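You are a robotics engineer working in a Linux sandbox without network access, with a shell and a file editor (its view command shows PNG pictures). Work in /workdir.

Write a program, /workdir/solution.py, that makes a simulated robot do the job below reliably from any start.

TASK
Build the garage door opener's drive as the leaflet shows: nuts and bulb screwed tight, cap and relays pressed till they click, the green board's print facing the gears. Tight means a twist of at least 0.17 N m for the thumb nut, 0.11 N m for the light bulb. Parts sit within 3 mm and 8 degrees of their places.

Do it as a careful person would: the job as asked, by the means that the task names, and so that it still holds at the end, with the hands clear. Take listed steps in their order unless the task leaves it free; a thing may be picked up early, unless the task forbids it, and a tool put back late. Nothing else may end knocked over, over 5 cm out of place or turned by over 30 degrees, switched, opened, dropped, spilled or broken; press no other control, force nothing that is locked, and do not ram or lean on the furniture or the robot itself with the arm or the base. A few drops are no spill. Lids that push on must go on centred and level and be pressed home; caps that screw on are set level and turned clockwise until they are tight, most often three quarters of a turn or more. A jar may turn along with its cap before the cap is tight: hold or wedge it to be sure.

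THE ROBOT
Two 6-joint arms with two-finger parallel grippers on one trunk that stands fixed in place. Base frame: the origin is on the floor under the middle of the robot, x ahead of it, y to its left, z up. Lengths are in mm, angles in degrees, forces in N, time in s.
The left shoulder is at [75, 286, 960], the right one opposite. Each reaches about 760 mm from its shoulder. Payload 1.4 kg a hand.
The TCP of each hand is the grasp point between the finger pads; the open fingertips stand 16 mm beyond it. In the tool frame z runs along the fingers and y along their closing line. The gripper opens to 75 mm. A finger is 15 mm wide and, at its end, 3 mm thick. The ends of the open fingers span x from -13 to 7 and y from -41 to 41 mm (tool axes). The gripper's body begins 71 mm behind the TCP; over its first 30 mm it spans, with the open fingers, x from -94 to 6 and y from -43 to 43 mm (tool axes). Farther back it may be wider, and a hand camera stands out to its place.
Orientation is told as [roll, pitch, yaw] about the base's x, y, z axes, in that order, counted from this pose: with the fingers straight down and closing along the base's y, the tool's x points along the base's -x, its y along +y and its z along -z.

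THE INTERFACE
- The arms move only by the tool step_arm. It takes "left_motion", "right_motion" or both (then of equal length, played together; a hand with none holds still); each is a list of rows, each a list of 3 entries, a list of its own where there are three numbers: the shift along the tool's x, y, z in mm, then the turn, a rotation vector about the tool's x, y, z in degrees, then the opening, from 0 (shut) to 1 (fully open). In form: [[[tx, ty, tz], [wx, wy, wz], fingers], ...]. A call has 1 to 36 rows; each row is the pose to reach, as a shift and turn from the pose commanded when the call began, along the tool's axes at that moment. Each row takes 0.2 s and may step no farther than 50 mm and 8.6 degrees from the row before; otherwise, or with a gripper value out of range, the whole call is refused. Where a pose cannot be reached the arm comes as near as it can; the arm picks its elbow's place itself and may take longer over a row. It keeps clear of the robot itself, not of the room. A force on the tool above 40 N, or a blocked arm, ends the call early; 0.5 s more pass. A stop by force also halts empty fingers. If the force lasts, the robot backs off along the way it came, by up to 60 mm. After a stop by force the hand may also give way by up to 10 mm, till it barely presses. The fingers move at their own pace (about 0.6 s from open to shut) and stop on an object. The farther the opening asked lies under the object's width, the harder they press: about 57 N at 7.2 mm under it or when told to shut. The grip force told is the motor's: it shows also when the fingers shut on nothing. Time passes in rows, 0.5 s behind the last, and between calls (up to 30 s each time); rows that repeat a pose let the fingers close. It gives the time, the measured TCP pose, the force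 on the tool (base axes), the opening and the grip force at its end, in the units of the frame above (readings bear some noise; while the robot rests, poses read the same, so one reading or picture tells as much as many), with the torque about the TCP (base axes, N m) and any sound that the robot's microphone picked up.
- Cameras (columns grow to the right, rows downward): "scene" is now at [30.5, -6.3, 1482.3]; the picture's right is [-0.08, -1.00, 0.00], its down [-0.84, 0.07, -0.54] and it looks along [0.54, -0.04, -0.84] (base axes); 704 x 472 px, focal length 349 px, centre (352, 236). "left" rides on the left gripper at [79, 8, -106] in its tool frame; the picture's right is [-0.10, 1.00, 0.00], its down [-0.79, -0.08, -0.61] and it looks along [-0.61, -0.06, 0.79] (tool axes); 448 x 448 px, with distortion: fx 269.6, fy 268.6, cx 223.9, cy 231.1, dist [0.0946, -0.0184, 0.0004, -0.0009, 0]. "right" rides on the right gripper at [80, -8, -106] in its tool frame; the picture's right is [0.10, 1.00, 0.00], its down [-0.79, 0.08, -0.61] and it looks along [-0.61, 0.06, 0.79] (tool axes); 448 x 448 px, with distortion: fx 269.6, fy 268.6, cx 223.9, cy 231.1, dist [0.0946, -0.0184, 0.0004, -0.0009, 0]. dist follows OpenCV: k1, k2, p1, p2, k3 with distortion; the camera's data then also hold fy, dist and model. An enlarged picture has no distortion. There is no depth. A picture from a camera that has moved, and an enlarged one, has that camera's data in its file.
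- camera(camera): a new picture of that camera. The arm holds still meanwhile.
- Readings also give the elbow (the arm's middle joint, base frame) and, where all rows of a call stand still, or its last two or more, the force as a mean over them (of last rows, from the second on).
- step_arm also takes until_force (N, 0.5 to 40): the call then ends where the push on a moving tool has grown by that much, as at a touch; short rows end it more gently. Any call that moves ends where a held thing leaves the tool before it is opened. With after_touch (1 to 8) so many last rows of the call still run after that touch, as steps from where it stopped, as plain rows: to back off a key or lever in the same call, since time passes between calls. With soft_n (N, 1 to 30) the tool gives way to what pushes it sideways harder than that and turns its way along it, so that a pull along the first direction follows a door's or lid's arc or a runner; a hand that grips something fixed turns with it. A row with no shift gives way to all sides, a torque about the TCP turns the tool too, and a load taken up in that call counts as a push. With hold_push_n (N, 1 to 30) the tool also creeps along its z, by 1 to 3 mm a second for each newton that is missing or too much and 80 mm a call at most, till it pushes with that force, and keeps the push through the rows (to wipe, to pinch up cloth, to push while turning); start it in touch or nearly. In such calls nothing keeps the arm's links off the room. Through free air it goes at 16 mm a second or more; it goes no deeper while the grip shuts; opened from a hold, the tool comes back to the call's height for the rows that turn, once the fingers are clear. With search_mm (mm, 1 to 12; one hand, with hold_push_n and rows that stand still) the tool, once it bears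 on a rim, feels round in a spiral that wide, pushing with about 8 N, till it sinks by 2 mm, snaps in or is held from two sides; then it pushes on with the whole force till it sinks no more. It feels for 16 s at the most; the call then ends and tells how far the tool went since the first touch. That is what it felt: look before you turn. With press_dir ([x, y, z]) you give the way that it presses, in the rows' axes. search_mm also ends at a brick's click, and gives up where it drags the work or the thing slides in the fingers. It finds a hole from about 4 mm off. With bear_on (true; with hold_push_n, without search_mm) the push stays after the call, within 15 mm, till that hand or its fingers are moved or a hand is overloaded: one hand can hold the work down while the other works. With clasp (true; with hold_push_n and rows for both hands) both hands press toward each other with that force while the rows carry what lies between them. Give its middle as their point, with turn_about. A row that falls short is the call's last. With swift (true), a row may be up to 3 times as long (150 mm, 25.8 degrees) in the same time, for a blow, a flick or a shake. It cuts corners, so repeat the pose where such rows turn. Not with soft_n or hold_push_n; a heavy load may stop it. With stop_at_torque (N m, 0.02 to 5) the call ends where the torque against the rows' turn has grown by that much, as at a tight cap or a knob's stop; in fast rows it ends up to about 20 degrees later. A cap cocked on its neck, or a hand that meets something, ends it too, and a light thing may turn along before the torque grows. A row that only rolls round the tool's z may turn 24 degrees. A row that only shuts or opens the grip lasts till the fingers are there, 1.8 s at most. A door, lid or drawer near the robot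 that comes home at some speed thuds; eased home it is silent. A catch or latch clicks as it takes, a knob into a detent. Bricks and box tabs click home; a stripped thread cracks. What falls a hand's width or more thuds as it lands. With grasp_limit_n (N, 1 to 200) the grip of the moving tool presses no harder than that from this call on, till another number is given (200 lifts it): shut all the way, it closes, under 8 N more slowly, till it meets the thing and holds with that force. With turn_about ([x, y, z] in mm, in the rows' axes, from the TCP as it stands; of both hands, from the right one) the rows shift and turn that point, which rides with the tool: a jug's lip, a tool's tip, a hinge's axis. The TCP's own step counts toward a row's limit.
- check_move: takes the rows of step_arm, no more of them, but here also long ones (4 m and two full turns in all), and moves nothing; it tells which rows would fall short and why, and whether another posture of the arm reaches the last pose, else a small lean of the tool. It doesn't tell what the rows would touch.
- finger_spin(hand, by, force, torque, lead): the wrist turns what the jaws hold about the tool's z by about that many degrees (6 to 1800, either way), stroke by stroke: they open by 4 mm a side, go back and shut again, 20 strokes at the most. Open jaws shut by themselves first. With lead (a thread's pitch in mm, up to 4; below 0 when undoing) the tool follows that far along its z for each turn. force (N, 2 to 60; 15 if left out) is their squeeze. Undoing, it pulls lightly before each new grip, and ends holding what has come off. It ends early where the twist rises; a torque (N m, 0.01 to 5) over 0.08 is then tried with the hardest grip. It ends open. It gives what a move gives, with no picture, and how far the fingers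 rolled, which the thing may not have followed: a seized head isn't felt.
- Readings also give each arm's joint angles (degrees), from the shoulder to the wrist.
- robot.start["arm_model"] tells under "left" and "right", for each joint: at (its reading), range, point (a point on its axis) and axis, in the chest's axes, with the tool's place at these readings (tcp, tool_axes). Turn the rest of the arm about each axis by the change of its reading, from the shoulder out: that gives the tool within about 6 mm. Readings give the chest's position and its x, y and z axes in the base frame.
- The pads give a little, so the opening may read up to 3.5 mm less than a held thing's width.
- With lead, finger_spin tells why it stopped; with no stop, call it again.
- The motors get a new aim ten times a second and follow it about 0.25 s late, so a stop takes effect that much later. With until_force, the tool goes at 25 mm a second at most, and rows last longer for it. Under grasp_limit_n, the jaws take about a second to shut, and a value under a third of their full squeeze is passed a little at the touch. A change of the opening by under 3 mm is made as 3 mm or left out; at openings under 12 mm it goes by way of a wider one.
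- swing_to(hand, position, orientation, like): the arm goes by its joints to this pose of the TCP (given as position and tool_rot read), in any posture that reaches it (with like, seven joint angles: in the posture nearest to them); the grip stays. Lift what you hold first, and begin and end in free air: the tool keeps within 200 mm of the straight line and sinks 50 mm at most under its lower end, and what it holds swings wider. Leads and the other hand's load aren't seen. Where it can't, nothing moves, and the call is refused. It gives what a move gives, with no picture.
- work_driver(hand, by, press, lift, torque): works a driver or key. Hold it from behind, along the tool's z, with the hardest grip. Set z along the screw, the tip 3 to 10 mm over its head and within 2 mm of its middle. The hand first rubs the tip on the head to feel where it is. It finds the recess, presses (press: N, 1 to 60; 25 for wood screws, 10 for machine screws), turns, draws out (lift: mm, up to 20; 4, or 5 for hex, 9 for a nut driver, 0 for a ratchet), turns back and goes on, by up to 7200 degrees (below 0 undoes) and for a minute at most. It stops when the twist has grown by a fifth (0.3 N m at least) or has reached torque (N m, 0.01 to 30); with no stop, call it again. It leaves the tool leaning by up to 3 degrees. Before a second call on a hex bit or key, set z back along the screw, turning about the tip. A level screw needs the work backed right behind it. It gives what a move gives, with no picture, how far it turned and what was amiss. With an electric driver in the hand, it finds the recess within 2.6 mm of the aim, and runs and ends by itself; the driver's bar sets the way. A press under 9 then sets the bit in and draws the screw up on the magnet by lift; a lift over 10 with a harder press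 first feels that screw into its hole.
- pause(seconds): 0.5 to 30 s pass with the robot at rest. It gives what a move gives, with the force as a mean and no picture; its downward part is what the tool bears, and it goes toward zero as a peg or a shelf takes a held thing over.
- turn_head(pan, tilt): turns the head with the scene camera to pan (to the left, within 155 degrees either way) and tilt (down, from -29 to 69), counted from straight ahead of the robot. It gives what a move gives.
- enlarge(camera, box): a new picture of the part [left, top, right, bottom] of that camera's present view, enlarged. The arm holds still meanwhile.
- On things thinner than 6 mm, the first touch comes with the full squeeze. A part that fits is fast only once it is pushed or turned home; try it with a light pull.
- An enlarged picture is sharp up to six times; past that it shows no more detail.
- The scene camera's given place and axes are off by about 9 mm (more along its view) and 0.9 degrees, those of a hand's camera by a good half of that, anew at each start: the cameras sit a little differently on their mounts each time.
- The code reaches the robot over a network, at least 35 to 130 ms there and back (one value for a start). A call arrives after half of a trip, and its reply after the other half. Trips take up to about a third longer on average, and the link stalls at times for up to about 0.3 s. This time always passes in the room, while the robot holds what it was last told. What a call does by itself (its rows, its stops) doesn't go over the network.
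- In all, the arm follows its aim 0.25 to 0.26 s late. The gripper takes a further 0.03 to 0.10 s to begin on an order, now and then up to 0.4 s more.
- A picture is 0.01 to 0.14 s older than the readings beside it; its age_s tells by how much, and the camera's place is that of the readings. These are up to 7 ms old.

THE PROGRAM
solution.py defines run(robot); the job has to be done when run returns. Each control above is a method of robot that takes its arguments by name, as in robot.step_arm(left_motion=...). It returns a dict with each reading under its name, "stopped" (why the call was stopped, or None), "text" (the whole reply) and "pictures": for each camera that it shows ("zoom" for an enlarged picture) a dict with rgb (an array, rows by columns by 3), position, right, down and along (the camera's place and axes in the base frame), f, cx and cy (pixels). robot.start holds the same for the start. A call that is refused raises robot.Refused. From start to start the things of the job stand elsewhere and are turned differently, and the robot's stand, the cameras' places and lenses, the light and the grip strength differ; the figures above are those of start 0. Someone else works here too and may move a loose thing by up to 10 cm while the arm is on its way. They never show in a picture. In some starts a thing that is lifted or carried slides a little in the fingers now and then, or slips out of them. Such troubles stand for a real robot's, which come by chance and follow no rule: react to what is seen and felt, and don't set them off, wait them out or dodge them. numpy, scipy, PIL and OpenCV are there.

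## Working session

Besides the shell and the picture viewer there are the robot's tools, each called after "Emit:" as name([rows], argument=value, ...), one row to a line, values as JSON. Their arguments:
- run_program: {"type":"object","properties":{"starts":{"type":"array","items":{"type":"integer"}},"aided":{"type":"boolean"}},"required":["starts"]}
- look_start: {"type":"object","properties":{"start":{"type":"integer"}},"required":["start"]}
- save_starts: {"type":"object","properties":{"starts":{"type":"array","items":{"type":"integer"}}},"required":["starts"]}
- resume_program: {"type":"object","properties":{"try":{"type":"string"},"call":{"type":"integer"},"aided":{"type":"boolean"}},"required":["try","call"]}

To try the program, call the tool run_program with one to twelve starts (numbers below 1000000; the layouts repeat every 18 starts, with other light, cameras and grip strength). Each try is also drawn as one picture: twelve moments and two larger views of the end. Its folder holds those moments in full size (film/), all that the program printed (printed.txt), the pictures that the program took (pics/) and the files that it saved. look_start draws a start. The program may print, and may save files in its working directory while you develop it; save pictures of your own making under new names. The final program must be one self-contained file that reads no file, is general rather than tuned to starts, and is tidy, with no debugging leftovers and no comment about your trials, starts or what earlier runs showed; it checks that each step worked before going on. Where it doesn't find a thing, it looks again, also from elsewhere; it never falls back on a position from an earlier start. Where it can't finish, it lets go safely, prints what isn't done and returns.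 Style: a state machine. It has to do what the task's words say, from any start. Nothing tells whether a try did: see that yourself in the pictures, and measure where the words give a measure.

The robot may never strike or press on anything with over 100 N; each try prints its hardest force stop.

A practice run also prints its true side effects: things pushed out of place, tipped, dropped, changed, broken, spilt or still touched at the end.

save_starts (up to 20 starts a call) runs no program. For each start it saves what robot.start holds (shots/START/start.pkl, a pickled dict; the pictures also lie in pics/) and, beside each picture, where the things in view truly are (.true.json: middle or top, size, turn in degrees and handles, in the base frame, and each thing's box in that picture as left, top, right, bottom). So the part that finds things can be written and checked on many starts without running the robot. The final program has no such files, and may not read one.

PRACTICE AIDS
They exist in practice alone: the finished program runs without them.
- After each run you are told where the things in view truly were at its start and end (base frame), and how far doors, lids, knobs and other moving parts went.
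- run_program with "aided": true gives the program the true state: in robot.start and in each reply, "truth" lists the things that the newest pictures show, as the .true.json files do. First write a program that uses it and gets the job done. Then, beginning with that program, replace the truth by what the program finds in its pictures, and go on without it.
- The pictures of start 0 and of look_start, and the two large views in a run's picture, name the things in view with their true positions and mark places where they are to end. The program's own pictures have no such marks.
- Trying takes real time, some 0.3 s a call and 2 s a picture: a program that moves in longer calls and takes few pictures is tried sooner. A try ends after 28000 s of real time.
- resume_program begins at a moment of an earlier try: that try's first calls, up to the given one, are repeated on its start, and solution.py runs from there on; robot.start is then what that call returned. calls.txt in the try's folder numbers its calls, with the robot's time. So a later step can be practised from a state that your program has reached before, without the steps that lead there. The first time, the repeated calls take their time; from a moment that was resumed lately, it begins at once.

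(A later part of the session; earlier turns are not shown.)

```bash
cd /workdir; cat src/j_job.py
```

```text
# ---------------------------------------------------------------------------------------------
# The job, as a state machine
# ---------------------------------------------------------------------------------------------
State = enum.Enum('State', 'SURVEY CALIBRATE NEXT LOCATE STUDY APPROACH GRASP INSPECT HANDOVER SET_DOWN CARRY '
                           'INSERT PRESS RELEASE VERIFY SCREW RECOVER FINISH DONE')
SEEN = 0.42           # the least score of a sighting that is believed


class Job:
    TROUBLES_PER_STEP, HANDOVERS_PER_PICK = 10, 5

    def __init__(self, robot):
        self.world = World(robot)
        self.hands = [Hand(robot, 'left'), Hand(robot, 'right')]
        self.todo = list(STEPS)
        self.step = self.plan = self.hand = self.part = self.pick = None
        self.spin, self.short, self.width, self.conviction = np.eye(4), 0.0, 0.0, 0.0
        self.troubles = self.handovers = self.insertions = 0
        self.fastened = False

    def run(self, state=State.SURVEY):
        while state is not State.DONE and self.troubles <= self.TROUBLES_PER_STEP + 3:
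            try:
                debug_state(self, state)
                state = getattr(self, state.name.lower())()
            except (Trouble, self.world.robot.Refused) as trouble:
                state = self.setback(trouble, State.RECOVER)
        print('not done: ' + ', '.join(step.name for step in self.todo) if self.todo else 'the drive is built')

    def setback(self, trouble, state):
        """Tells of a trouble, and goes on with that state unless there have been too many."""
        print(f'{self.step.name if self.step else "setting up"}: {trouble}')
        self.troubles += 1
        return state if self.step and self.troubles <= self.TROUBLES_PER_STEP else State.FINISH

    @property
    def kind(self):
        return self.step.kind

    def travel(self, hand, T):
        other = self.hands[self.hands[0] is hand]
        hand.follow(route(self.world, hand, T, other))

    def park(self, *hands):
        for hand in hands:
            if norm(hand.tool[:3, 3] - hand.home[:3, 3]) > 30:
                self.travel(hand, hand.home)

    def missing(self):
        """How many parts of each kind are neither built in nor known to lie somewhere."""
        return collections.Counter(step.kind for step in self.todo) - collections.Counter(t.kind for t in self.world.loose)

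    def bearings(self, hand, doubt=4.0):
        if hand.take_bearings(self.world, doubt) is None and hand.take_bearings(self.world, 15.0) is None:
            raise Trouble('the chassis is not to be seen')

    def way_round(self, view, X, before):
        """A sighted pose, turned over if the pictures so far speak for that."""
        kind = self.kind
        agreement = round(kind.face @ X[:3, :3].T @ before[:3, :3] @ kind.face)
        conviction = self.conviction * agreement + kind.telling(view, X)
        self.conviction = min(abs(conviction), 2.0)
        return X @ kind.flip if conviction < 0 else X

    def sight(self, hand, thing, shift=3.0, turn=4.0, rivals=()):
        """Fits a part that is not in the hand, in a new picture."""
        view = hand.look_at(thing.kind, thing.X, 6 + 3 * shift)
        others = self.world.in_the_way(view, thing.middle, thing)
        return view, hand.sight(thing.kind, view, thing.X, others, shift, turn, rivals)

    def view_closely(self, thing, earlier):
        """Takes the hand that is best placed for it to where it sees a part well."""
        options = [(*viewpoint(self.world, hand, thing, earlier), hand) for hand in self.hands]
        cost, T, hand = min(options, key=lambda option: option[0] + norm(thing.middle - option[2].linkage.base) / 60)
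        if cost >= NEVER:
            raise Trouble('no hand gets near the part')
        self.park(self.plan.other(hand))
        hand.set_gap(FULLY_OPEN)
        self.travel(hand, T)
        return hand

    # Getting to know the bench and the hands

    def survey(self):
        world = self.world
        for hand in self.hands:
            hand.swing(hand.home)
        for pan, tilt in World.HEAD_POSES:
            world.turn_head(pan, tilt)
            if world.find_fixtures():
                world.review(afresh=True)
                world.find_parts(self.missing(), world.views, world.look_at)
                return State.CALIBRATE
        raise Trouble('the chassis and its trays are not to be seen')

    def calibrate(self):
        over = self.world.chassis.X[:3, 3] + 190 * EZ
        for hand in self.hands:
            hand.set_gap(FULLY_OPEN)
            bearing, doubt, fingers = heading(over - hand.linkage.base), 20.0, hand.find_fingers()
            for turn, lean, back in ((0, 20, 130), (35, 25, 90), (-35, 25, 90), (0, 45, 20)):
                self.travel(hand, pose(aim(bearing + turn, lean), over - back * level(bearing + turn / 2)))
                fingers = fingers or hand.find_fingers()
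                if fingers and hand.take_bearings(self.world, doubt) is not None:
                    doubt = 8.0
            self.park(hand)
            if not hand.calibration.sightings:
                raise Trouble(f'the {hand.side} camera finds neither its fingers nor the chassis')
        return State.NEXT

    def next(self):
        if not self.todo:
            return State.FINISH
        self.step, self.troubles, self.fastened = self.todo[0], 0, False
        self.plan = Plan(self.world, self.hands, self.step)
        return State.LOCATE

    # Finding and taking a part

    def locate(self):
        world = self.world
        self.park(*self.hands)
        world.review(afresh=not self.missing())
        world.follow_chassis()
        world.find_parts(self.missing(), world.views, world.look_at)
        if not any(thing.kind is self.kind for thing in world.loose):
            world.loose.clear()
            world.find_parts(collections.Counter([self.kind]), world.views, world.look_at)
            world.find_parts(self.missing(), world.views, world.look_at)
        parts = [thing for thing in world.loose if thing.kind is self.kind]
        if not parts:
            raise Trouble('the part is not to be seen')
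        self.part = min(parts, key=lambda thing: (not self.near_seat(thing.X, 15), self.plan.pick(thing, self.hands).cost)
                        ) if len(parts) > 1 else parts[0]
        return State.STUDY

    def rivals(self):
        """The other poses in which the part might lie."""
        kind, middle = self.kind, self.part.middle
        return [([kind.at(R, middle) for R in kind.rests], 0.7, 0.02), ([kind.at(R, middle) for R in kind.leans], 8, -0.04)]

    def adopt(self, hand, seen):
        """Takes a hand's sighting as the part's pose, and sets the hand right by where the part must rest."""
        kind, world, before = self.kind, self.world, hand.tool
        middle = apply(seen, kind.middle)
        if world.chassis.distance(middle[None] * (1, 1, 0) + world.table * EZ, 1)[0] < 0.5:
            hand.take_bearings(world, 8.0)
            self.part.X = hand.tool @ inv(before) @ seen
            return
        for point, eye in ((self.part.middle, world.camera.T[:3, 3]), (middle, middle + 500 * EZ)):
            expected = apply(world.rested(kind, kind.at(seen[:3, :3], point), eye), kind.middle)
            if norm(expected - middle) < 8:
                hand.calibration.learn(hand.q, shifted(before, expected - middle), recentred(spread(1.5, 2), before[:3, 3] - middle))
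                break
        self.part.X = hand.tool @ inv(before) @ seen

    def study(self):
        part, kind, views, self.conviction = self.part, self.kind, [], 0.0
        while len(views) < 3:
            hand = self.view_closely(part, views)
            view, match = self.sight(hand, part, 6, 6, self.rivals())
            views.append(view)
            if match.score > SEEN:
                self.adopt(hand, max(kind.ways(self.way_round(view, match.X, part.X)), key=lambda way: way[2, 2]))
                if self.conviction > 0.6 or len(views) == 3:
                    self.hand = hand
                    return State.VERIFY if self.near_seat(part.X, 4) else State.APPROACH
            elif len(views) > 1:
                break
        self.world.mistakes.append((kind, part.middle))
        self.world.loose.remove(part)
        raise Trouble('the part is not where it seemed to be')

    def approach(self):
        part = self.part
        self.pick = self.plan.pick(part, self.hands)
        if self.pick.cost >= NEVER:
            raise Trouble('no hand can take the part')
        hand = self.hand = self.pick.hand
        self.park(self.plan.other(hand))
        hand.set_gap(max(self.pick.gap, 55))
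        self.travel(hand, shifted(part.X @ self.pick.G, HOVER * EZ))
        match = self.sight(hand, part, 5, 4)[1]
        if match.score < SEEN:
            raise Trouble('the part is no longer where it was')
        self.adopt(hand, match.X)
        again = self.plan.pick(part, [hand], near=hand.tool)
        self.pick = again if again.cost < NEVER else self.pick
        debug('pick', hand.side, self.pick.cost, 'lean', self.plan.grips.lean[self.pick.family], 'width', self.pick.width, self.pick.gap,
              'seat', self.plan.seating[hand][self.pick.family], 'tilt', angle(part.X[:3, 2], EZ), part.middle)
        if norm(difference(part.X @ self.pick.G, hand.tool)[3:]) > 15:
            self.travel(hand, shifted(part.X @ self.pick.G, HOVER * EZ))
        hand.retreat = shifted(part.X @ self.pick.G, HOVER * EZ)
        hand.set_gap(self.pick.gap if self.pick.gap > 40 else 40)
        hand.glide(shifted(part.X @ self.pick.G, 32 * EZ))
        match = self.sight(hand, part)[1]
        if match.score < SEEN:
            raise Trouble('the part is no longer where it was')
        part.X = match.X
        return State.GRASP

    def close_on(self, hand, X, G, width):
        """Shuts the fingers on a part, and checks by their gap that they have it."""
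        hand.follow(hand.line(X @ G), 10, within=2.5)
        hand.settle(X @ G, 1.3)
        debug('reached', apply(inv(X @ G), hand.tool[:3, 3]))
        hand.grip(self.kind.squeeze)
        debug('closed', hand.gap, width, apply(inv(X @ G), hand.tool[:3, 3]))
        if not -7 < hand.gap - width < 3 or hand.gap < 0.3:
            raise Trouble('the fingers did not close on the part')
        hand.held, self.width = Thing(self.kind.shape, inv(hand.tool) @ X, self.kind), hand.gap + 1
        hand.held.X[1, 3] = inv(G)[1, 3]

    def grasp(self):
        hand = self.hand
        self.plan.count_try(hand, self.pick.family)
        hand.set_gap(self.pick.gap)
        self.close_on(hand, self.part.X, self.pick.G, self.pick.width)
        self.world.loose.remove(self.part)
        self.handovers = self.insertions = 0
        hand.back_off()
        return State.INSPECT

    def has_part(self, hand):
        return hand.held is not None and hand.gap > max(0.3, self.width - 9)

    def check_hold(self, hand, thorough=False):
        """Looks how the part sits in the fingers; tells by how far its ends have moved in them."""
        if not self.has_part(hand):
            raise Trouble('the part has left the fingers')
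        kind, X = self.kind, hand.tool @ hand.held.X
        point, axis = apply(hand.tool, GRIP_POINT), hand.tool[:3, 1]
        view = hand.look_at(kind, X, 14)
        swung = [([turned(X, axis * a, point)], 3, -0.01) for a in (-8, -4, 4, 8)]
        match = hand.sight(kind, view, X, [], 2.5, 3, swung if thorough else ())
        if match.score < 0.5:
            swung = [([turned(X, axis * a, point) for a in range(-60, 61, 10)], 8, -0.04)]
            match = max(match, hand.sight(kind, view, X, [], 6, 6, swung), key=lambda m: m.evidence)
        if match.score < SEEN - 0.05:
            raise Trouble('the part is not to be seen in the fingers')
        seen = self.way_round(view, match.X, X)
        hand.held.X = inv(hand.tool) @ seen
        return norm(apply(seen, kind.skin) - apply(X, kind.skin)).max() if not kind.round else norm(
            apply(seen, [0 * EZ, kind.height * EZ]) - apply(X, [0 * EZ, kind.height * EZ])).max()

    def inspect(self):
        hand = self.hand
        self.check_hold(hand, thorough=True)
        ways = self.kind.ways(hand.held.X)
        costs, shorts = seating(self.world, hand, self.step, self.kind.spins @ inv(ways)[:, None], self.width)
        way, spin = best = np.unravel_index(np.argmin(costs), costs.shape)
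        debug('seat cost', costs[best], shorts[best], 'held', hand.held.X[:3, 3], hand.held.X[:3, 2])
        if costs[best] >= NEVER:
            return State.HANDOVER if self.handovers < self.HANDOVERS_PER_PICK else State.SET_DOWN
        hand.held.X, self.spin, self.short = ways[way], self.kind.spins[spin], shorts[best]
        return State.CARRY if self.insertions < 3 else State.SET_DOWN

    def handover(self):
        giver, taker = self.hand, self.plan.other(self.hand)
        self.handovers += 1
        handover = self.plan.handover(giver, inv(giver.held.X), self.width)
        if handover.cost >= NEVER:
            return State.SET_DOWN
        self.park(taker)
        self.plan.count_try(taker, handover.family)
        self.travel(giver, handover.giving)
        if self.check_hold(giver) > 4:
            return State.INSPECT
        X = giver.tool @ giver.held.X
        taker.set_gap(max(handover.width + 14, 55))
        self.travel(taker, X @ handover.G @ pose(at=-HOVER * EZ))
        taker.retreat = taker.tool
        for back, shift in ((HOVER, 6.0), (28, 3.0)):
            if back < HOVER:
                taker.set_gap(max(handover.width + 14, 40))
                taker.glide(X @ handover.G @ pose(at=-back * EZ))
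            fingers = [(finger_solids(giver.gap), X @ inv(giver.held.X))]
            match = taker.sight(self.kind, taker.look_at(self.kind, X, 6 + 3 * shift), X, fingers, shift, 1.5)
            if match.score < SEEN - 0.05:
                raise Trouble('the other hand does not see the part')
            X = match.X
        taker.set_gap(max(handover.width + 9, 16))
        self.close_on(taker, X, handover.G, handover.width)
        self.plan.count_try(taker, handover.family, -1)
        giver.held, giver.retreat, taker.retreat, self.hand = None, giver.tool @ pose(at=-50 * EZ), None, taker
        giver.set_gap(max(giver.gap + 10, 16))
        giver.back_off()
        self.park(giver)
        return State.INSPECT

    def put_down(self, hand):
        T = resting_place(self.world, hand)
        self.travel(hand, shifted(T, HOVER * EZ))
        hand.retreat = hand.tool
        hand.follow(hand.line(shifted(T, -3 * EZ)), 8, within=4)
        self.world.loose.append(Thing(self.kind.shape, T @ hand.held.X, self.kind))
        self.let_go(hand)

    def set_down(self):
        self.put_down(self.hand)
        raise Trouble('the part has been put down to be taken anew')

    def let_go(self, hand):
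        """Takes off any push, opens the fingers and lifts them clear."""
        hand.relax()
        hand.set_gap(max(self.width + 7, 15))
        hand.held = None
        hand.back_off()

    # Seating it

    def over_seat(self, height, aside=(0, 0, 0), twist=0.0):
        """The tool's pose that has the held part so high over its seat."""
        X = self.world.seat(self.step) @ self.spin @ self.kind.spin(twist)
        return shifted(X, height * EZ + aside) @ inv(self.hand.held.X)

    def off_seat(self):
        """Where the held part's foot is, counted from its seat."""
        return (self.hand.tool @ self.hand.held.X)[:3, 3] - self.world.seat(self.step)[:3, 3]

    def misplaced(self, X):
        """How far the part at X is from its seat sideways and upward, and by what angle it is turned from it."""
        kind, seat = self.kind, self.world.seat(self.step)
        off = apply(X, kind.middle) - apply(seat, kind.middle)
        ways = kind.ways(X)
        if kind.round:
            return norm(off[:2]), off[2], angle(ways[:, :3, 2], EZ).min()
        return norm(off[:2]), off[2], norm(difference(ways[:, None] @ kind.spins, seat)[..., 3:]).min()

    def near_seat(self, X, within):
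        aside, up, turn = self.misplaced(X)
        return aside < within and -within < up < within + self.step.rest * bool(self.step.thread) and turn < 2.4 * within

    def carry(self):
        self.travel(self.hand, self.over_seat(self.step.clear + ABOVE_ENTRY))
        self.bearings(self.hand, 6.0)
        return State.INSPECT if self.check_hold(self.hand) > 4 else State.INSERT

    def bear_down(self, force, twists=(0, 0, 0, 0), aside=(0, 0, 0)):
        """Pushes the held part down, twisting it to and fro."""
        hand, height = self.hand, self.off_seat()[2]
        path = hand.joints(np.array([self.over_seat(height, aside, twist) for twist in twists]))
        if not np.isfinite(path).all():
            path = np.tile(hand.q, (len(twists), 1))
        push = hand.pushing(hand.q, self.world.seat(self.step)[:3, 3] + height * EZ, -force * EZ)
        aims = path + hand.sag + push + np.clip(4 * np.diff(np.r_[path[:1], path], axis=0), -FRICTION, FRICTION)
        hand.play([(hand.aim + aims[0]) / 2, *aims])

    def lower(self, aside):
        """Lowers the held part toward its seat, working it past what it catches on. Tells if it has arrived."""
        hand, step = self.hand, self.step
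        goal, stalls, drift = self.short + step.rest, 0, np.zeros(3)
        twists = (6 if self.kind.round else 2) * np.array([0, 1, 0, -1, 0, 1, 0, -1, 0])
        while stalls < 4:
            before = self.off_seat()
            if stalls:
                self.bear_down(2 + stalls, twists, aside + drift)
                drift -= 0.8 * (self.off_seat() - aside) * (1, 1, 0)
            else:
                stage = 11 if before[2] > step.entry - 5 else 25
                hand.follow(hand.line(self.over_seat(max(before[2] - stage, self.short - 2), aside)), stage / 2.2, within=5)
            off = self.off_seat()
            debug('lowered', stalls, off, 'entry', step.entry)
            if norm(off[:2]) > 4.5 + off[2] / 30:
                return False
            if off[2] < min(goal + 2, step.entry - 3):
                return True
            stalls = 0 if before[2] - off[2] > (2.5 if stalls else 7.5) else stalls + 1
        return off[2] < min(goal + 4, step.entry - 4)

    def insert(self):
        hand, step = self.hand, self.step
        self.insertions += 1
        hand.retreat = self.over_seat(step.clear + ABOVE_ENTRY)
        for attempt in range(7):
            aside = (1.2 + 0.25 * attempt) * level(137 * attempt + 60 * self.insertions) * (attempt > 0)
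            hand.glide(self.over_seat(step.entry + 5, aside), 10)
            self.bearings(hand)
            if attempt and self.check_hold(hand) > 4:
                hand.back_off()
                return State.INSPECT
            for _ in range(3):
                if norm((self.off_seat() - aside)[:2]) < 0.8:
                    break
                hand.settle(self.over_seat(step.entry + 5, aside), 0)
            debug('aligned', attempt, self.off_seat(), aside)
            if self.lower(aside):
                return State.PRESS if step.click else State.RELEASE
            hand.relax()
            hand.follow(hand.line(shifted(hand.tool, (step.entry + 5 - self.off_seat()[2]) * EZ)), 8, within=3)
        raise Trouble('the part does not go in')

    def press(self):
        hand = self.hand
        hand.sounds = ''
        for force in (7, 12, 17, 22, 27, 32):
            self.bear_down(force)
            debug('press', force, self.off_seat(), hand.sounds, hand.reply[hand.side + '_contact_force'])
            if 'snap' in hand.sounds or 'click' in hand.sounds:
                self.fastened = True
                return State.RELEASE
            if norm(self.off_seat()[:2]) > 5:
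                break
        return State.RELEASE

    def release(self):
        hand, world = self.hand, self.world
        self.part = Thing(self.kind.shape, world.seat(self.step) @ self.spin, self.kind)
        if self.step.thread:
            self.part.X[2, 3] += min(self.off_seat()[2], self.step.rest)
        world.loose.append(self.part)
        hand.retreat = shifted(hand.tool, min(40, hand.retreat[2, 3] - hand.tool[2, 3]) * EZ)
        self.let_go(hand)
        return State.VERIFY

    def on_axis(self, view, X):
        """A sighted pose, slid along the line of sight toward the seat's axis by what the distance is in doubt."""
        middle = apply(X, self.kind.middle)
        ray, aside = unit(middle - view.T[:3, 3]), (middle - self.world.seat(self.step)[:3, 3])[:2]
        return shifted(X, ray * np.clip(-aside @ ray[:2] / (ray[:2] @ ray[:2] + 0.04), -4, 4))

    def verify(self):
        """Looks whether the part sits where it should, from other sides too if the first view leaves doubt."""
        hand, part, views, misplaced = self.hand, self.part, [], None
        hand.set_gap(max(hand.gap, 55))
        while len(views) < 3:
            hand = self.view_closely(part, views) if views else hand
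            oriented = hand.take_bearings(self.world, 6.0 if views else 4.0) is not None
            view, match = self.sight(hand, part, 4, 3)
            views.append(view)
            if not oriented or match.score < SEEN:
                continue
            X = self.way_round(view, self.on_axis(view, match.X), part.X)
            debug('verify', match.score, apply(inv(self.world.chassis.X), X[:3, 3]) - self.step.seat[:3, 3], np.array(self.misplaced(X)))
            if self.near_seat(X, 2.6):
                part.X, self.hand = X, hand
                return State.SCREW if self.step.thread and not self.fastened else self.built_in()
            if match.score > SEEN + 0.15:
                misplaced = X
        if misplaced is None:
            self.world.loose.remove(part)
            raise Trouble('the part is not to be seen in its place')
        part.X = misplaced
        return self.setback('the part does not sit in its place', State.APPROACH)

    def built_in(self):
        self.world.loose.remove(self.part)
        self.part.X = self.world.seat(self.step) @ self.spin
        self.world.placed[self.step] = self.part
        self.todo.remove(self.step)
        return State.NEXT

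    def stroke(self, hand, poses, squeeze, push, pieces):
        """Grips the part, turns it through these poses and comes back open. Tells the greatest twist that it felt."""
        path, twists = hand.joints(poses), []
        if not np.isfinite(path).all():
            raise Trouble(f'the {hand.side} arm cannot reach that far')
        hand.grip(squeeze)
        if not -7 < hand.gap - self.width < 3:
            raise Trouble('the fingers did not close on the part')
        aims = hand.trail(hand.paced(path, 42))
        for batch in np.array_split(aims + [hand.pushing(q, self.part.middle, -push * EZ) for q in aims], pieces):
            hand.play(batch)
            twists.append(hand.twist)
        hand.relax()
        hand.set_gap(self.width + 10)
        hand.follow(path[::-1], 44)
        debug('stroke', squeeze, np.array(twists), hand.q - path[0])
        return max(twists)

    def screw(self):
        """Turns the part on, stroke by stroke. The squeeze lets the fingers slip well before the thread is harmed."""
        world, part, thread = self.world, self.part, self.step.thread
        stroke = plan_stroke(world, self.hands, self.step)
        hand, self.width, height = stroke.hand, stroke.width, self.misplaced(part.X)[1]
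        advance, squeeze, push = thread.lead * np.ptp(stroke.angles) / 360, thread.squeeze, 2.0
        debug('screwing', hand.side, stroke.angles[[0, -1]], angle(stroke.G[:3, 2], -EZ))

        def grips(lift=0.0):
            return shifted(world.seat(self.step), (max(height, 0) + lift) * EZ) @ self.kind.spin(stroke.angles) @ stroke.G

        self.hand = hand
        self.park(self.plan.other(hand))
        hand.set_gap(max(self.width + 14, 55))
        self.travel(hand, grips(35)[0])
        hand.retreat = hand.tool
        self.bearings(hand, 6.0)
        hand.set_gap(self.width + 10)
        idle, twist, stalls, expected = [0.08], 0.0, 0, np.inf
        while stalls < 7:
            hand.follow(hand.line(grips()[0]), 10)
            hand.take_bearings(world)
            view, match = self.sight(hand, part, 2.5, 2)
            if match.score < SEEN - 0.05:
                raise Trouble('the part is not to be seen on its thread')
            part.X = self.on_axis(view, match.X)
            before, height = height, self.misplaced(part.X)[1]
            debug('height', height, twist, np.median(idle))
            if height < 1.2 and twist - np.median(idle) > 1.45 * thread.tight:
                self.fastened = True
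                hand.back_off()
                return State.VERIFY
            if height > (before + expected) / 2 - 0.1:
                stalls += 1
                squeeze, push = squeeze * (1.15 if height < 1.2 else 1), min(push + 1.5, 7)
            hand.settle(grips()[0])
            count = int(np.clip(height / advance, 1, 5))
            twists = [self.stroke(hand, grips(-k * advance), squeeze, push, 4 if height < advance else 1) for k in range(count)]
            idle += twists * bool(height > (count + 1) * advance)
            twist, expected = max(twists), max(height - count * advance, 0)
        raise Trouble('the part does not screw home')

    # Trouble and the end

    def free_hands(self):
        for hand in self.hands:
            if not self.has_part(hand):
                hand.held = None
                if hand.retreat is not None and hand.opening == 0:
                    hand.relax()
                    hand.set_gap(max(hand.gap + 9, 16))
        for hand in sorted(self.hands, key=lambda hand: hand.held is not None):
            hand.back_off()
        return next((hand for hand in self.hands if hand.held), None)

    def recover(self):
        holder = self.free_hands()
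        if holder is None:
            return State.LOCATE
        self.hand = holder
        self.park(self.plan.other(holder))
        return State.INSPECT if self.troubles % 3 else State.SET_DOWN

    def finish(self):
        holder = self.free_hands()
        if holder:
            self.put_down(holder)
        if self.world.chassis:
            self.park(*self.hands)
        return State.DONE


def run(robot):
    Job(robot).run()
```

```bash
cd /workdir; cat src/g_hand.py src/h_plan.py
```

```text
# ---------------------------------------------------------------------------------------------
# A hand: it moves by joint aims that make up for friction, and pushes by aiming past its place
# ---------------------------------------------------------------------------------------------
class Hand:
    ROW_SHIFT, ROW_TURN, ROWS = 46.0, 8.0, 36

    def __init__(self, robot, side):
        self.robot, self.side = robot, side
        self.linkage = Linkage(robot.start, side)
        self.calibration = Calibration(self.linkage)
        self.opening, self.squeeze = 1.0, 200
        self.sag = np.zeros(6)
        self.sounds, self.held, self.retreat = '', None, None
        self.note(robot.start)
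        self.aim = None
        self.lens = robot.start['pictures'][side]
        self.mount = inv(self.read_pose) @ View(self.lens).T
        outward = 1 if side == 'left' else -1
        self.home = pose(aim(40 * outward, 0), (190, 510 * outward, 960))

    def note(self, reply):
        self.reply = reply
        self.read_pose = pose(from_rpy(reply[self.side + '_tool_rot']), reply[self.side + '_position'])
        q = self.linkage.angles(reply[self.side + '_joint angles'])
        miss = difference(self.read_pose, self.linkage.forward(q))
        self.q = q + np.clip(np.linalg.lstsq(self.linkage.jacobian(q), miss, rcond=1e-4)[0], -0.5, 0.5)
        self.gap = reply[self.side + '_finger_gap']
        self.sounds += ' '.join(line for line in reply['text'].splitlines() if 'sound' in line or 'heard' in line)

    @property
    def tool(self):
        return self.calibration.tool(self.q)

    def joints(self, T):
        return self.calibration.joints(T)

    # Moving

    def swing(self, T):
        """Goes by the robot's own means to a pose as the joints read it, which makes the aim known."""
        self.note(self.robot.swing_to(hand=self.side, position=T[:3, 3].tolist(),
                                      orientation=[float(a) for a in to_rpy(T[:3, :3])]))
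        self.aim = self.linkage.inverse(T)

    def play(self, aims, **options):
        """Sends joint aims as rows, with more rows between them where a step would be too long."""
        if self.aim is None:
            self.swing(self.read_pose)
        aims = np.r_[[self.aim], aims]
        poses = self.linkage.forward(aims)
        steps = difference(poses[1:], poses[:-1])
        parts = np.ceil(np.maximum(norm(steps[:, :3]) / self.ROW_SHIFT, norm(steps[:, 3:]) / self.ROW_TURN) + 1e-6)
        aims = np.concatenate([np.linspace(a, b, int(n) + 1)[1:] for a, b, n in zip(aims, aims[1:], parts)])
        for batch in np.array_split(aims, (len(aims) - 1) // self.ROWS + 1):
            relative = inv(self.linkage.forward(self.aim)) @ self.linkage.forward(batch)
            rows = [[T[:3, 3].tolist(), rotvec(T).tolist(), self.opening] for T in relative]
            self.note(self.robot.step_arm(**{self.side + '_motion': rows}, **options))
            self.aim = batch[-1]
            if self.reply['stopped']:
                self.aim = None
                raise Trouble(f'the {self.side} arm was stopped: {self.reply["stopped"]}')

    def trail(self, path):
        """The aims that drag the sticky joints along a path of joint angles."""
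        lead = np.zeros(6) if self.aim is None else np.clip(self.aim - self.q - self.sag, -FRICTION, FRICTION)
        aims = []
        for q, step in zip(path, np.diff(np.r_[[self.q], path], axis=0)):
            lead = np.clip(lead + 4 * step, -FRICTION, FRICTION)
            aims.append(q + lead + self.sag)
        return np.array(aims)

    def paced(self, path, pace):
        """One posture for each row along a path, starting and ending gently; pace is mm a row at most."""
        path = np.r_[[self.q], path]
        poses = self.linkage.forward(path)
        steps = difference(poses[1:], poses[:-1])
        lengths = [norm(steps[:, :3]), 5.5 * norm(steps[:, 3:]), 4 * abs(np.diff(path, axis=0)).max(1)]
        way = np.r_[0, np.cumsum(np.max(lengths, 0) + 1e-6)]
        speed = np.ones(int(way[-1] / pace) + 4)
        speed = np.minimum(speed, np.minimum(np.arange(len(speed)) + 1, np.arange(len(speed), 0, -1) * 0.7 - 0.4) / 3)
        done = np.cumsum(speed) / speed.sum() * way[-1]
        return np.stack([np.interp(done, way, column) for column in path.T], -1)

    def follow(self, path, pace=38, within=1.6):
        """Goes along a path of postures, and makes sure that it has arrived within so many degrees."""
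        if not np.isfinite(path).all():
            raise Trouble(f'the {self.side} arm cannot reach that far')
        self.play(self.trail(self.paced(path, pace)))
        debug_follow(self, path[-1])
        if abs(self.q - path[-1]).max() > within:
            self.swing(self.read_pose)
            if abs(self.q - path[-1]).max() > within + 2:
                raise Trouble(f'the {self.side} arm has fallen short')

    def line(self, T, start=None):
        """The postures along the straight way to a pose."""
        start = self.tool if start is None else start
        return self.joints(np.array([nudged(start, t * difference(T, start)) for t in np.linspace(0, 1, 9)[1:]]))

    def glide(self, T, pace=20):
        """Goes straight to a pose in free air, and learns from where it comes to rest."""
        path = self.line(T)
        self.follow(path, pace)
        self.sag = np.clip(self.sag + 0.3 * (path[-1] - self.q), -1, 1)

    def settle(self, T, within=0.9):
        """Corrects the joints that have stuck short of a pose."""
        goal = self.joints(T)
        if norm(difference(T, self.tool)[:3]) > within and np.isfinite(goal).all():
            miss = goal - self.q
            pulling = np.sign(miss) == np.sign(self.aim - self.q - self.sag)
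            aims = np.where(pulling, self.aim + miss, goal + self.sag + np.sign(miss) * FRICTION)
            self.play([np.where(abs(miss) > 0.1, aims, self.aim)])

    def relax(self):
        """Takes off any push."""
        if self.aim is None:
            self.swing(self.read_pose)
        elif abs(self.aim - self.q - self.sag).max() > 1:
            self.play(np.linspace(self.aim, self.q + self.sag, 4)[1:])

    def back_off(self):
        """Goes straight back to where it last was free, or as far that way as it reaches."""
        if self.retreat is not None:
            self.relax()
            path, self.retreat = self.line(self.retreat), None
            path = path[np.isfinite(path).all(1)]
            if len(path):
                self.follow(path, 14, within=3)

    def pushing(self, q, point, force, torque=(0, 0, 0)):
        """How far the aim must lie past the posture q to exert a force at a point, and a torque."""
        J = self.linkage.jacobian(q)
        torque = np.add(torque, cross(point - self.calibration.tool(q)[:3, 3], force) / 1000)
        return (J[:3].T @ np.asarray(force, float) / 1000 / DEG + J[3:].T @ torque) / STIFFNESS

    # The fingers

    def set_gap(self, gap, **options):
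        self.opening = float(np.clip(gap / FULLY_OPEN, 0, 1))
        self.note(self.robot.step_arm(**{self.side + '_motion': [[[0, 0, 0], [0, 0, 0], self.opening]]}, **options))

    def grip(self, squeeze):
        options = {} if squeeze == self.squeeze else dict(grasp_limit_n=squeeze)
        self.squeeze = squeeze
        self.set_gap(0, **options)

    @property
    def twist(self):
        """The torque with which the hand turns something clockwise."""
        return self.reply[self.side + '_torque'][2]

    def spheres(self):
        return hand_spheres(self.gap)

    # The camera

    def look(self, point=None, radius=0.0):
        """A picture of all the camera sees, or of so much around a point. The fingers are masked."""
        size = np.array(self.lens['rgb'].shape[1::-1])
        box = [0, 0, *map(int, size)]
        if point is not None:
            local = apply(inv(self.tool @ self.mount), point + radius * np.r_[np.eye(3), -np.eye(3)])
            uv = local[:, :2] / np.maximum(local[:, 2:], 20)
            square = np.minimum(np.sum(uv ** 2, 1, keepdims=True), 1.5)
            k1, k2 = self.lens['dist'][:2] if 'dist' in self.lens else (0, 0)
            box = zoom_box(uv * (1 + k1 * square + k2 * square ** 2) * self.lens['f'] + (self.lens['cx'], self.lens['cy']), size)
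        view = View(self.robot.enlarge(camera=self.side, box=box)['pictures']['zoom'], steady=False)
        view.T = self.tool @ self.mount
        return view

    def in_the_way(self):
        return [(finger_solids(self.gap), self.tool)]

    def find_fingers(self):
        """Learns how the camera sits on the hand, from the open fingers' outline."""
        view = self.look()
        match = search(finger_outline(), [self.tool], view, spread(6, 0.5), 55, reaches=(20, 14, 10, 7, 5, 3))[0]
        debug(self.side, 'fingers', round(match.score, 2), difference(inv(match.X) @ view.T, self.mount))
        if match.score > 0.65:
            self.mount = inv(match.X) @ view.T
        return match.score > 0.65

    def look_at(self, kind, X, margin):
        return self.look(apply(X, kind.middle), np.hypot(kind.width, kind.height) / 2 + margin)

    def sight(self, kind, view, X, others, shift=3.0, turn=4.0, rivals=()):
        """Fits a part that is about at X, or else in a rival pose. Rivals come in groups: their poses, how
        far they may be tilted, and a bonus to their score."""
        middle, others = apply(X, kind.middle), others + self.in_the_way()
        matches = []
        for poses, tilt, bonus in [([X], turn, 0), *rivals]:
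            stiffness = recentred(spread(shift, (tilt, tilt, max(tilt, turn))), X[:3, 3] - middle)
            match = kind.sightings(poses, view, stiffness, 2.5 * shift * view.scale(middle), others)[0]
            matches.append((match.evidence + bonus * match.count ** 0.5, match))
        match = max(matches, key=lambda entry: entry[0])[1]
        debug_sight(self, kind, view, match, X)
        return match

    def take_bearings(self, world, doubt=4.0):
        """Learns from the chassis where the hand truly is; tells how far off it was, or None."""
        view, chassis = self.look(), world.chassis.X
        others = self.in_the_way() + [(thing.shape, thing.X) for thing in [*world.placed.values(), *world.loose]]
        others += [(self.held.shape, self.tool @ self.held.X)] if self.held else []
        match = search(CHASSIS, [chassis], view, spread(doubt, doubt / 4), 3 * doubt, others, turning=True)[0]
        match = fit(CHASSIS, match.X, [view], match.X, spread(doubt, doubt / 4), (5, 3, 3), others)
        before = self.tool
        seen = chassis @ inv(match.X) @ before
        debug_bearings(self, view, match, difference(seen, before))
        if match.score < 0.45 or match.count < 40:
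            return None
        self.calibration.learn(self.q, seen, recentred(match.information, before[:3, 3] - match.X[:3, 3]))
        return norm(difference(seen, before)[:3])
# ---------------------------------------------------------------------------------------------
# Planning: which hand takes a part how, whether it must change hands, and the ways between
# ---------------------------------------------------------------------------------------------
NEVER = 1e3
HOVER = 65.0          # over a part before it is taken
ABOVE_ENTRY = 22.0    # over the place where a part enters its seat
HANDOVER_COST = 12.0


def slack_cost(slack):
    return np.where(slack < 2.5, NEVER, np.maximum(0, 16 - slack) ** 2 / 18)


def clearance_cost(clearance, least=-2.0):
    return np.where(clearance < least, NEVER, np.maximum(0, 8 - clearance) ** 2 / 8 + 20 * np.maximum(0, 1 - clearance))


def load_spheres(kind, X):
    """Small spheres on the skin of a part whose pose in the hand is X."""
    points = apply(X, kind.skin[::3])
    return np.c_[points, np.ones(len(points))]


class Grips:
    """All the ways to hold a kind of part. G holds the tool's poses in the part's frame, by family and spin.
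    A family that comes at the part askew has a square one as its parent."""

    def __init__(self, kind):
        families, skews = [], [(0, 0), (0, -16), (0, 16)] + ([] if kind.round else [(-16, 0), (16, 0)])
        for (azimuth, width, at, cost), lean in itertools.product(kind.grips, range(-170, 181, 10)):
            globe, parent = kind is BULB and width > 40, len(families)
            for twist, tilt in [(0, t) for t in (0, -12, 12, -24, 24, -36, 36)] if globe else skews:
                R = turns(2, azimuth + twist) @ turns(0, tilt) @ aim(0, lean)
                G = pose(R, at * EZ if np.isscalar(at) else at) @ pose(at=-GRIP_POINT)
                askew = bool(twist or tilt) and not globe
                spheres = hand_spheres(width + 3 + 6 * askew)
                if (kind.shape.distance(apply(G, spheres[:, :3])) - spheres[:, 3]).min() > 0.2:
                    families.append((G, width + 4 * askew, cost + 10 * askew + abs(tilt) / 15, lean, parent))
                elif len(families) == parent:
                    break
        G, self.width, self.cost, self.lean, self.parent = map(np.array, zip(*families))
        self.G, self.square = kind.spins @ G[:, None], self.parent == np.arange(len(G))

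    def spheres(self):
        """The half open hand in the part's frame, for each square family and spin: centres and radii. Its body
        needs more room than its fingers."""
        hands = np.array([hand_spheres(width + 7) for width in self.width[self.square]])
        hands[..., 3] += np.interp(hands[..., 2], (-90, -20), (22, 0))
        return np.array([apply(G, hand[:, :3]) for G, hand in zip(self.G[self.square], hands)]), hands[:, None, :, 3]

    def takeover(self, held, width):
        """By family and spin, the cost of gripping the part beside a hand that has it already."""
        mine, (centres, radii), costs = hand_spheres(width + 3), self.spheres, np.full(self.G.shape[:2], NEVER)
        gaps = (scipy.spatial.distance.cdist(apply(held, mine[:, :3]), centres.reshape(-1, 3)) - mine[:, 3:]).min(0)
        costs[self.square] = clearance_cost((gaps.reshape(centres.shape[:3]) - radii).min(2), 1.0)
        return costs

    def crossing(self):
        """For each two families, the least cost of a takeover from the first to the second."""
        rows = {k: self.takeover(self.G[k, 0], self.width[k]).min(1) for k in set(self.parent)}
        return np.array([rows[k] for k in self.parent])


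grips_of = functools.lru_cache(None)(Grips)


def pose_costs(world, hand, poses, spheres, lifts, skip=None):
    """What it costs to bring the tool down to each pose from so much higher up."""
    flat = poses.reshape(-1, 4, 4)
    cost = np.zeros(len(flat))
    for lift in (0, max(lifts)):
        live = cost < NEVER
        cost[live] = np.maximum(cost[live], slack_cost(hand.linkage.slack(hand.joints(shifted(flat[live], lift * EZ)))))
    clearance = np.full(len(flat), 99.0)
    for lift in lifts:
        live = (cost < NEVER) & (clearance > -2)
        if live.any():
            clearance[live] = np.minimum(clearance[live], world.clearance(shifted(flat[live], lift * EZ), spheres, skip, 8))
    return (cost + clearance_cost(clearance)).reshape(poses.shape[:-2])


def seating(world, hand, step, G, width):
    """For tool poses in the part's frame: the cost of seating the part so, and how short it is let go."""
    poses, spheres = world.seat(step) @ G, hand_spheres(width + 6, width)
    lifts = np.array([0, step.entry / 2, step.clear + ABOVE_ENTRY])
    shorts = [0.0] if step.click else [short for short in (0.0, 2.0, 4.0, 8.0, 12.0) if short < max(4.5, step.entry / 2)]
    costs = [pose_costs(world, hand, shifted(poses, short * EZ), spheres, np.maximum(lifts - short, 0)) + 1.2 * short
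             for short in shorts]
    lean = np.arccos(np.clip(-G[..., 2, 2], -1, 1)) / DEG
    return np.min(costs, 0) + (lean / 35) ** 2 + (G[..., 2, 0] > 0.1) + 8 * (width < 5), np.take(shorts, np.argmin(costs, 0))


def family_costs(world, hand, step):
    """For each family of grips, the least cost of seating the part with it."""
    grips = grips_of(step.kind)
    costs = np.full(len(grips.G), NEVER)
    for width in set(grips.width):
        some = (grips.width == width) & (abs(grips.lean) <= 80) & grips.square
        if some.any():
            costs[some] = seating(world, hand, step, grips.G[some], width)[0].min(1)
    return costs[grips.parent] + grips.cost


MEETINGS = np.array([pose(aim(bearing, lean, roll), (x, y, 990)) @ pose(at=-GRIP_POINT)
                     for x, y in ((400, 0), (470, 0), (380, 90), (380, -90))
                     for bearing in range(-120, 121, 20) for lean in range(-10, 111, 20) for roll in range(-60, 61, 20)])
Handover = collections.namedtuple('Handover', 'cost giving family G width')


def plan_handover(kind, giver, taker, held, width, worth):
    """Where the giver, whose pose in the part's frame is held, offers the part, and how the taker grips it.
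    The worth of each family of grips is what it costs the taker to go on with it."""
    grips, best = grips_of(kind), Handover(NEVER, *[None] * 4)
    meetings = MEETINGS[giver.linkage.slack(giver.joints(MEETINGS)) > 8]
    giving = slack_cost(np.minimum(*(giver.linkage.slack(giver.joints(meetings @ pose(at=-back * EZ))) for back in (0, 50))))
    options = grips.takeover(held, width) + worth[:, None]
    for family, spin in zip(*np.unravel_index(np.argsort(options, None)[:150], options.shape)):
        cost, G = options[family, spin], grips.G[family, spin]
        if cost >= best.cost:
            break
        taking = meetings @ inv(held) @ G
        slack = taker.linkage.slack(taker.joints(taking))
        live = slack > 3
        slack[live] = np.minimum(slack[live], taker.linkage.slack(taker.joints(taking[live] @ pose(at=-HOVER * EZ))))
        costs = cost + giving + slack_cost(slack - 3) + taking[:, 2, 2] + (meetings[:, 2, 2] + 1)
        if costs.min() < best.cost:
            best = Handover(costs.min(), meetings[np.argmin(costs)], family, G, grips.width[family])
    return best


Pick = collections.namedtuple('Pick', 'cost hand family G width gap')
NO_PICK = Pick(NEVER, *[None] * 5)


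class Plan:
    """What each hand can do toward one step."""

    def __init__(self, world, hands, step):
        self.world, self.hands, self.step, self.grips = world, hands, step, grips_of(step.kind)
        self.seating = {hand: family_costs(world, hand, step) for hand in hands}
        self.failures = {hand: np.zeros(len(self.grips.G)) for hand in hands}

    def other(self, hand):
        return self.hands[self.hands[0] is hand]

    def count_try(self, hand, family, count=1):
        """Makes grips like this one dearer."""
        grips = self.grips
        self.failures[hand] += count * ((abs(grips.lean - grips.lean[family]) < 15) & (grips.width == grips.width[family]))

    def worth(self):
        """By hand and family, the cost of getting the part seated, changing hands as often as need be."""
        worth = self.seating
        for _ in range(4):
            worth = {hand: np.minimum(self.seating[hand], self.grips.cost + HANDOVER_COST
                                      + (self.grips.crossing + worth[self.other(hand)]).min(1)) for hand in self.hands}
        return worth

    def handover(self, giver, held, width):
        taker = self.other(giver)
        return plan_handover(self.step.kind, giver, taker, held, width, self.worth[taker] + 4 * self.failures[taker])

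    def picks(self, hand, thing, near):
        """For each family, the best way for this hand to take the part; where room is short, with the fingers
        opened less, or less far down."""
        grips, best = self.grips, {}
        for width, (room, back, cost) in itertools.product(set(grips.width), ((14, 0, 0), (8, 0, 1.5), (6, 3, 6))):
            families, gap = np.flatnonzero(grips.width == width), min(max(width + room, 16), FULLY_OPEN)
            G = grips.G[families] @ pose(at=-back * EZ)
            poses = thing.X @ G
            costs = pose_costs(self.world, hand, poses, hand_spheres(gap), (0, 25, HOVER), thing) + cost
            costs += (np.arccos(np.clip(-poses[..., 2, 2], -1, 1)) / DEG / 45) ** 2 + 4 * self.failures[hand][families, None]
            costs += 0 if near is None else norm(difference(poses, near)[..., 3:]) / 15
            for family, row, ways in zip(families, costs, G):
                if row.min() < best.get(family, NO_PICK).cost:
                    best[family] = Pick(row.min(), hand, family, ways[np.argmin(row)], width, gap)
        return list(best.values())

    def pick(self, thing, hands, near=None):
        """The best way to take a part, all told. If a tool pose is given, grips that lie near it are preferred."""
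        options = [option for hand in hands for option in self.picks(hand, thing, near)]
        direct = [option._replace(cost=option.cost + self.seating[option.hand][option.family]) for option in options]
        best = min(direct + [NO_PICK], key=lambda option: option.cost)
        if best.cost > HANDOVER_COST + 6:
            for option in sorted(options, key=lambda option: option.cost + self.worth[option.hand][option.family])[:10]:
                cost = option.cost + self.grips.cost[option.family] + HANDOVER_COST
                if cost < best.cost:
                    cost += self.handover(option.hand, option.G, option.width).cost
                    best = min(best, option._replace(cost=cost), key=lambda option: option.cost)
        return best


def viewpoint(world, hand, thing, earlier):
    """The cost and the tool's pose of a close look at a part's side and face, unlike the earlier views."""
    kind, middle = thing.kind, thing.middle
    outward, size = heading(middle - hand.linkage.base), max(kind.height, kind.width)
    turn, lean, far = np.array(list(itertools.product(range(-90, 91, 15), range(0, 61, 10), (0, 30, 70)))).T
    poses = pose(aim(outward + turn, lean), middle) @ pose(at=-np.outer(45 + size / 2 + far, EZ) - 42 * EX)
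    eyes = (poses @ hand.mount)[:, :3, 3]
    costs = pose_costs(world, hand, poses, hand_spheres(FULLY_OPEN) + (0, 0, 0, 8), (0, 20)) + far / 25 + abs(turn) / 90
    costs += 25 * (abs(unit(eyes - middle) @ thing.X[:3, :3] @ kind.face) - 0.7) ** 2
    for view in earlier:
        costs += np.maximum(0, 40 - angle(eyes - middle, view.T[:3, 3] - middle)) / 3
    skin, others = apply(thing.X, kind.skin[::4]), world.things(thing)
    others = [(other.shape, inv(other.X)) for other in others if other.distance(middle[None], 0)[0] < 120]
    best = np.argsort(costs)[:60]
    for k in best:
        hidden = [shape.hides(apply(back, skin), apply(back, eyes[k]), -1.0) for shape, back in others]
        costs[k] += 12 * np.any(hidden, 0).mean()
    k = best[np.argmin(costs[best])]
    return costs[k], poses[k]


def resting_place(world, hand):
    """The tool's pose that puts the held part down on a free spot of a tray, as steadily as can be."""
    kind = hand.held.kind
    grid = [(x, y, TRAY_TOP) for x in range(-75, 76, 25) for y in range(-75, 76, 25)]
    spots = np.concatenate([apply(tray.X, grid) for tray in world.trays.values()])
    rings = [np.c_[radius * AROUND + 6 * EZ, np.zeros(8)] for radius in range(5, 66, 10)]
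    room = np.cumprod([world.clearance(pose(at=spots), ring) > 5 for ring in rings], 0).sum(0)
    crowding = 3 * np.maximum(0, max(kind.width, kind.height) / 20 + 3 - room) + abs(norm(spots - hand.linkage.base) - 480) / 30
    R = aim(*np.array(list(itertools.product(range(-90, 91, 30), range(-30, 81, 5), range(-45, 46, 15)))).T)
    X = pose(R) @ hand.held.X
    ups = np.concatenate([(rest @ kind.spins[:, :3, :3])[:, 2] for rest in kind.rests])
    unsteady = np.arccos(np.minimum((X[:, 2, :3] @ ups.T).max(1), 1)) / DEG / 2 + 2 * (R[:, 2, 2] - X[:, 2, 2])
    foot = np.c_[apply(X, kind.middle[None])[:, 0, :2], apply(X, kind.skin)[..., 2].min(1)]
    best = np.argsort(crowding)[:4]
    poses = pose(R, spots[best, None] - foot)
    costs = pose_costs(world, hand, poses, hand_spheres(hand.gap + 10), (1, HOVER)) + unsteady + crowding[best, None]
    if costs.min() >= NEVER:
        raise Trouble('there is no place to put the part down')
    return poses.reshape(-1, 4, 4)[np.argmin(costs)]


Stroke = collections.namedtuple('Stroke', 'cost hand G width angles')


def plan_stroke(world, hands, step):
    """The hand and grip with which a part can be turned farthest, and the part's angles through a stroke."""
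    grips, best = grips_of(step.kind), Stroke(NEVER, *[None] * 4)
    width, pitch = grips.width[0], 360 / len(step.kind.spins)
    families = np.flatnonzero(grips.square & (grips.width == width) & (grips.cost < 2) & (abs(grips.lean) <= 60))
    for hand in hands:
        poses = shifted(world.seat(step), EZ) @ grips.G[families]
        free = pose_costs(world, hand, poses, hand_spheres(width + 11), (0, step.rest + 12)) < 4
        for family, row in zip(families, free):
            for first in np.flatnonzero(row & ~np.roll(row, 1)):
                count = min(np.argmin(np.roll(row, -first)), 10)
                cost = grips.cost[family] + abs(grips.lean[family]) / 12 - count
                if count > 2 and cost < best.cost:
                    best = Stroke(cost, hand, grips.G[family, 0], width, pitch * (first + np.linspace(count - 1, 0, 2 * count)))
    if best.cost >= NEVER:
        raise Trouble('no hand can turn the part')
    return best


def route(world, hand, T, bystander=None):
    """Postures that take the hand, and what it holds, to a pose without coming near anything."""
    spheres = np.r_[hand.spheres(), load_spheres(hand.held.kind, hand.held.X)] if hand.held else hand.spheres()
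    start, goal = hand.tool, hand.joints(T)
    if not np.isfinite(goal).all():
        raise Trouble(f'the {hand.side} arm cannot reach that far')

    def room(path):
        poses = hand.calibration.tool(path)
        found = world.clearance(poses, spheres, enough=30).min()
        if bystander:
            theirs = bystander.spheres()
            gaps = scipy.spatial.distance.cdist(apply(poses, spheres[:, :3]).reshape(-1, 3), apply(bystander.tool, theirs[:, :3]))
            found = min(found, ((gaps - theirs[:, 3]).min(1) - np.tile(spheres[:, 3], len(poses))).min())
        return found

    def raised(end, rise):
        inward = unit((hand.linkage.base - end[:3, 3]) * (1, 1, 0))
        poses = shifted(end, max(0, min(rise, world.table + 110 + rise - end[2, 3])) * EZ + np.outer(np.arange(0, 200, 20), inward))
        return poses[np.argmax(hand.linkage.slack(hand.joints(poses)) > 2)]

    wanted, best = min(25, room(np.array([hand.q, goal])) - 2), (-NEVER, None)
    for first, last in sorted(itertools.product((0, 40, 90, 150), repeat=2), key=sum):
        up, down = hand.line(raised(start, first)), hand.line(T, raised(T, last))
        path = np.r_[up, np.linspace(up[-1], hand.joints(raised(T, last)), 24), down]
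        if np.isfinite(path).all():
            best = max(best, (room(path), path), key=lambda entry: entry[0])
            if best[0] >= wanted:
                break
    if best[0] < min(wanted, 4):
        raise Trouble(f'the {hand.side} hand finds no free way')
    return best[1]
```

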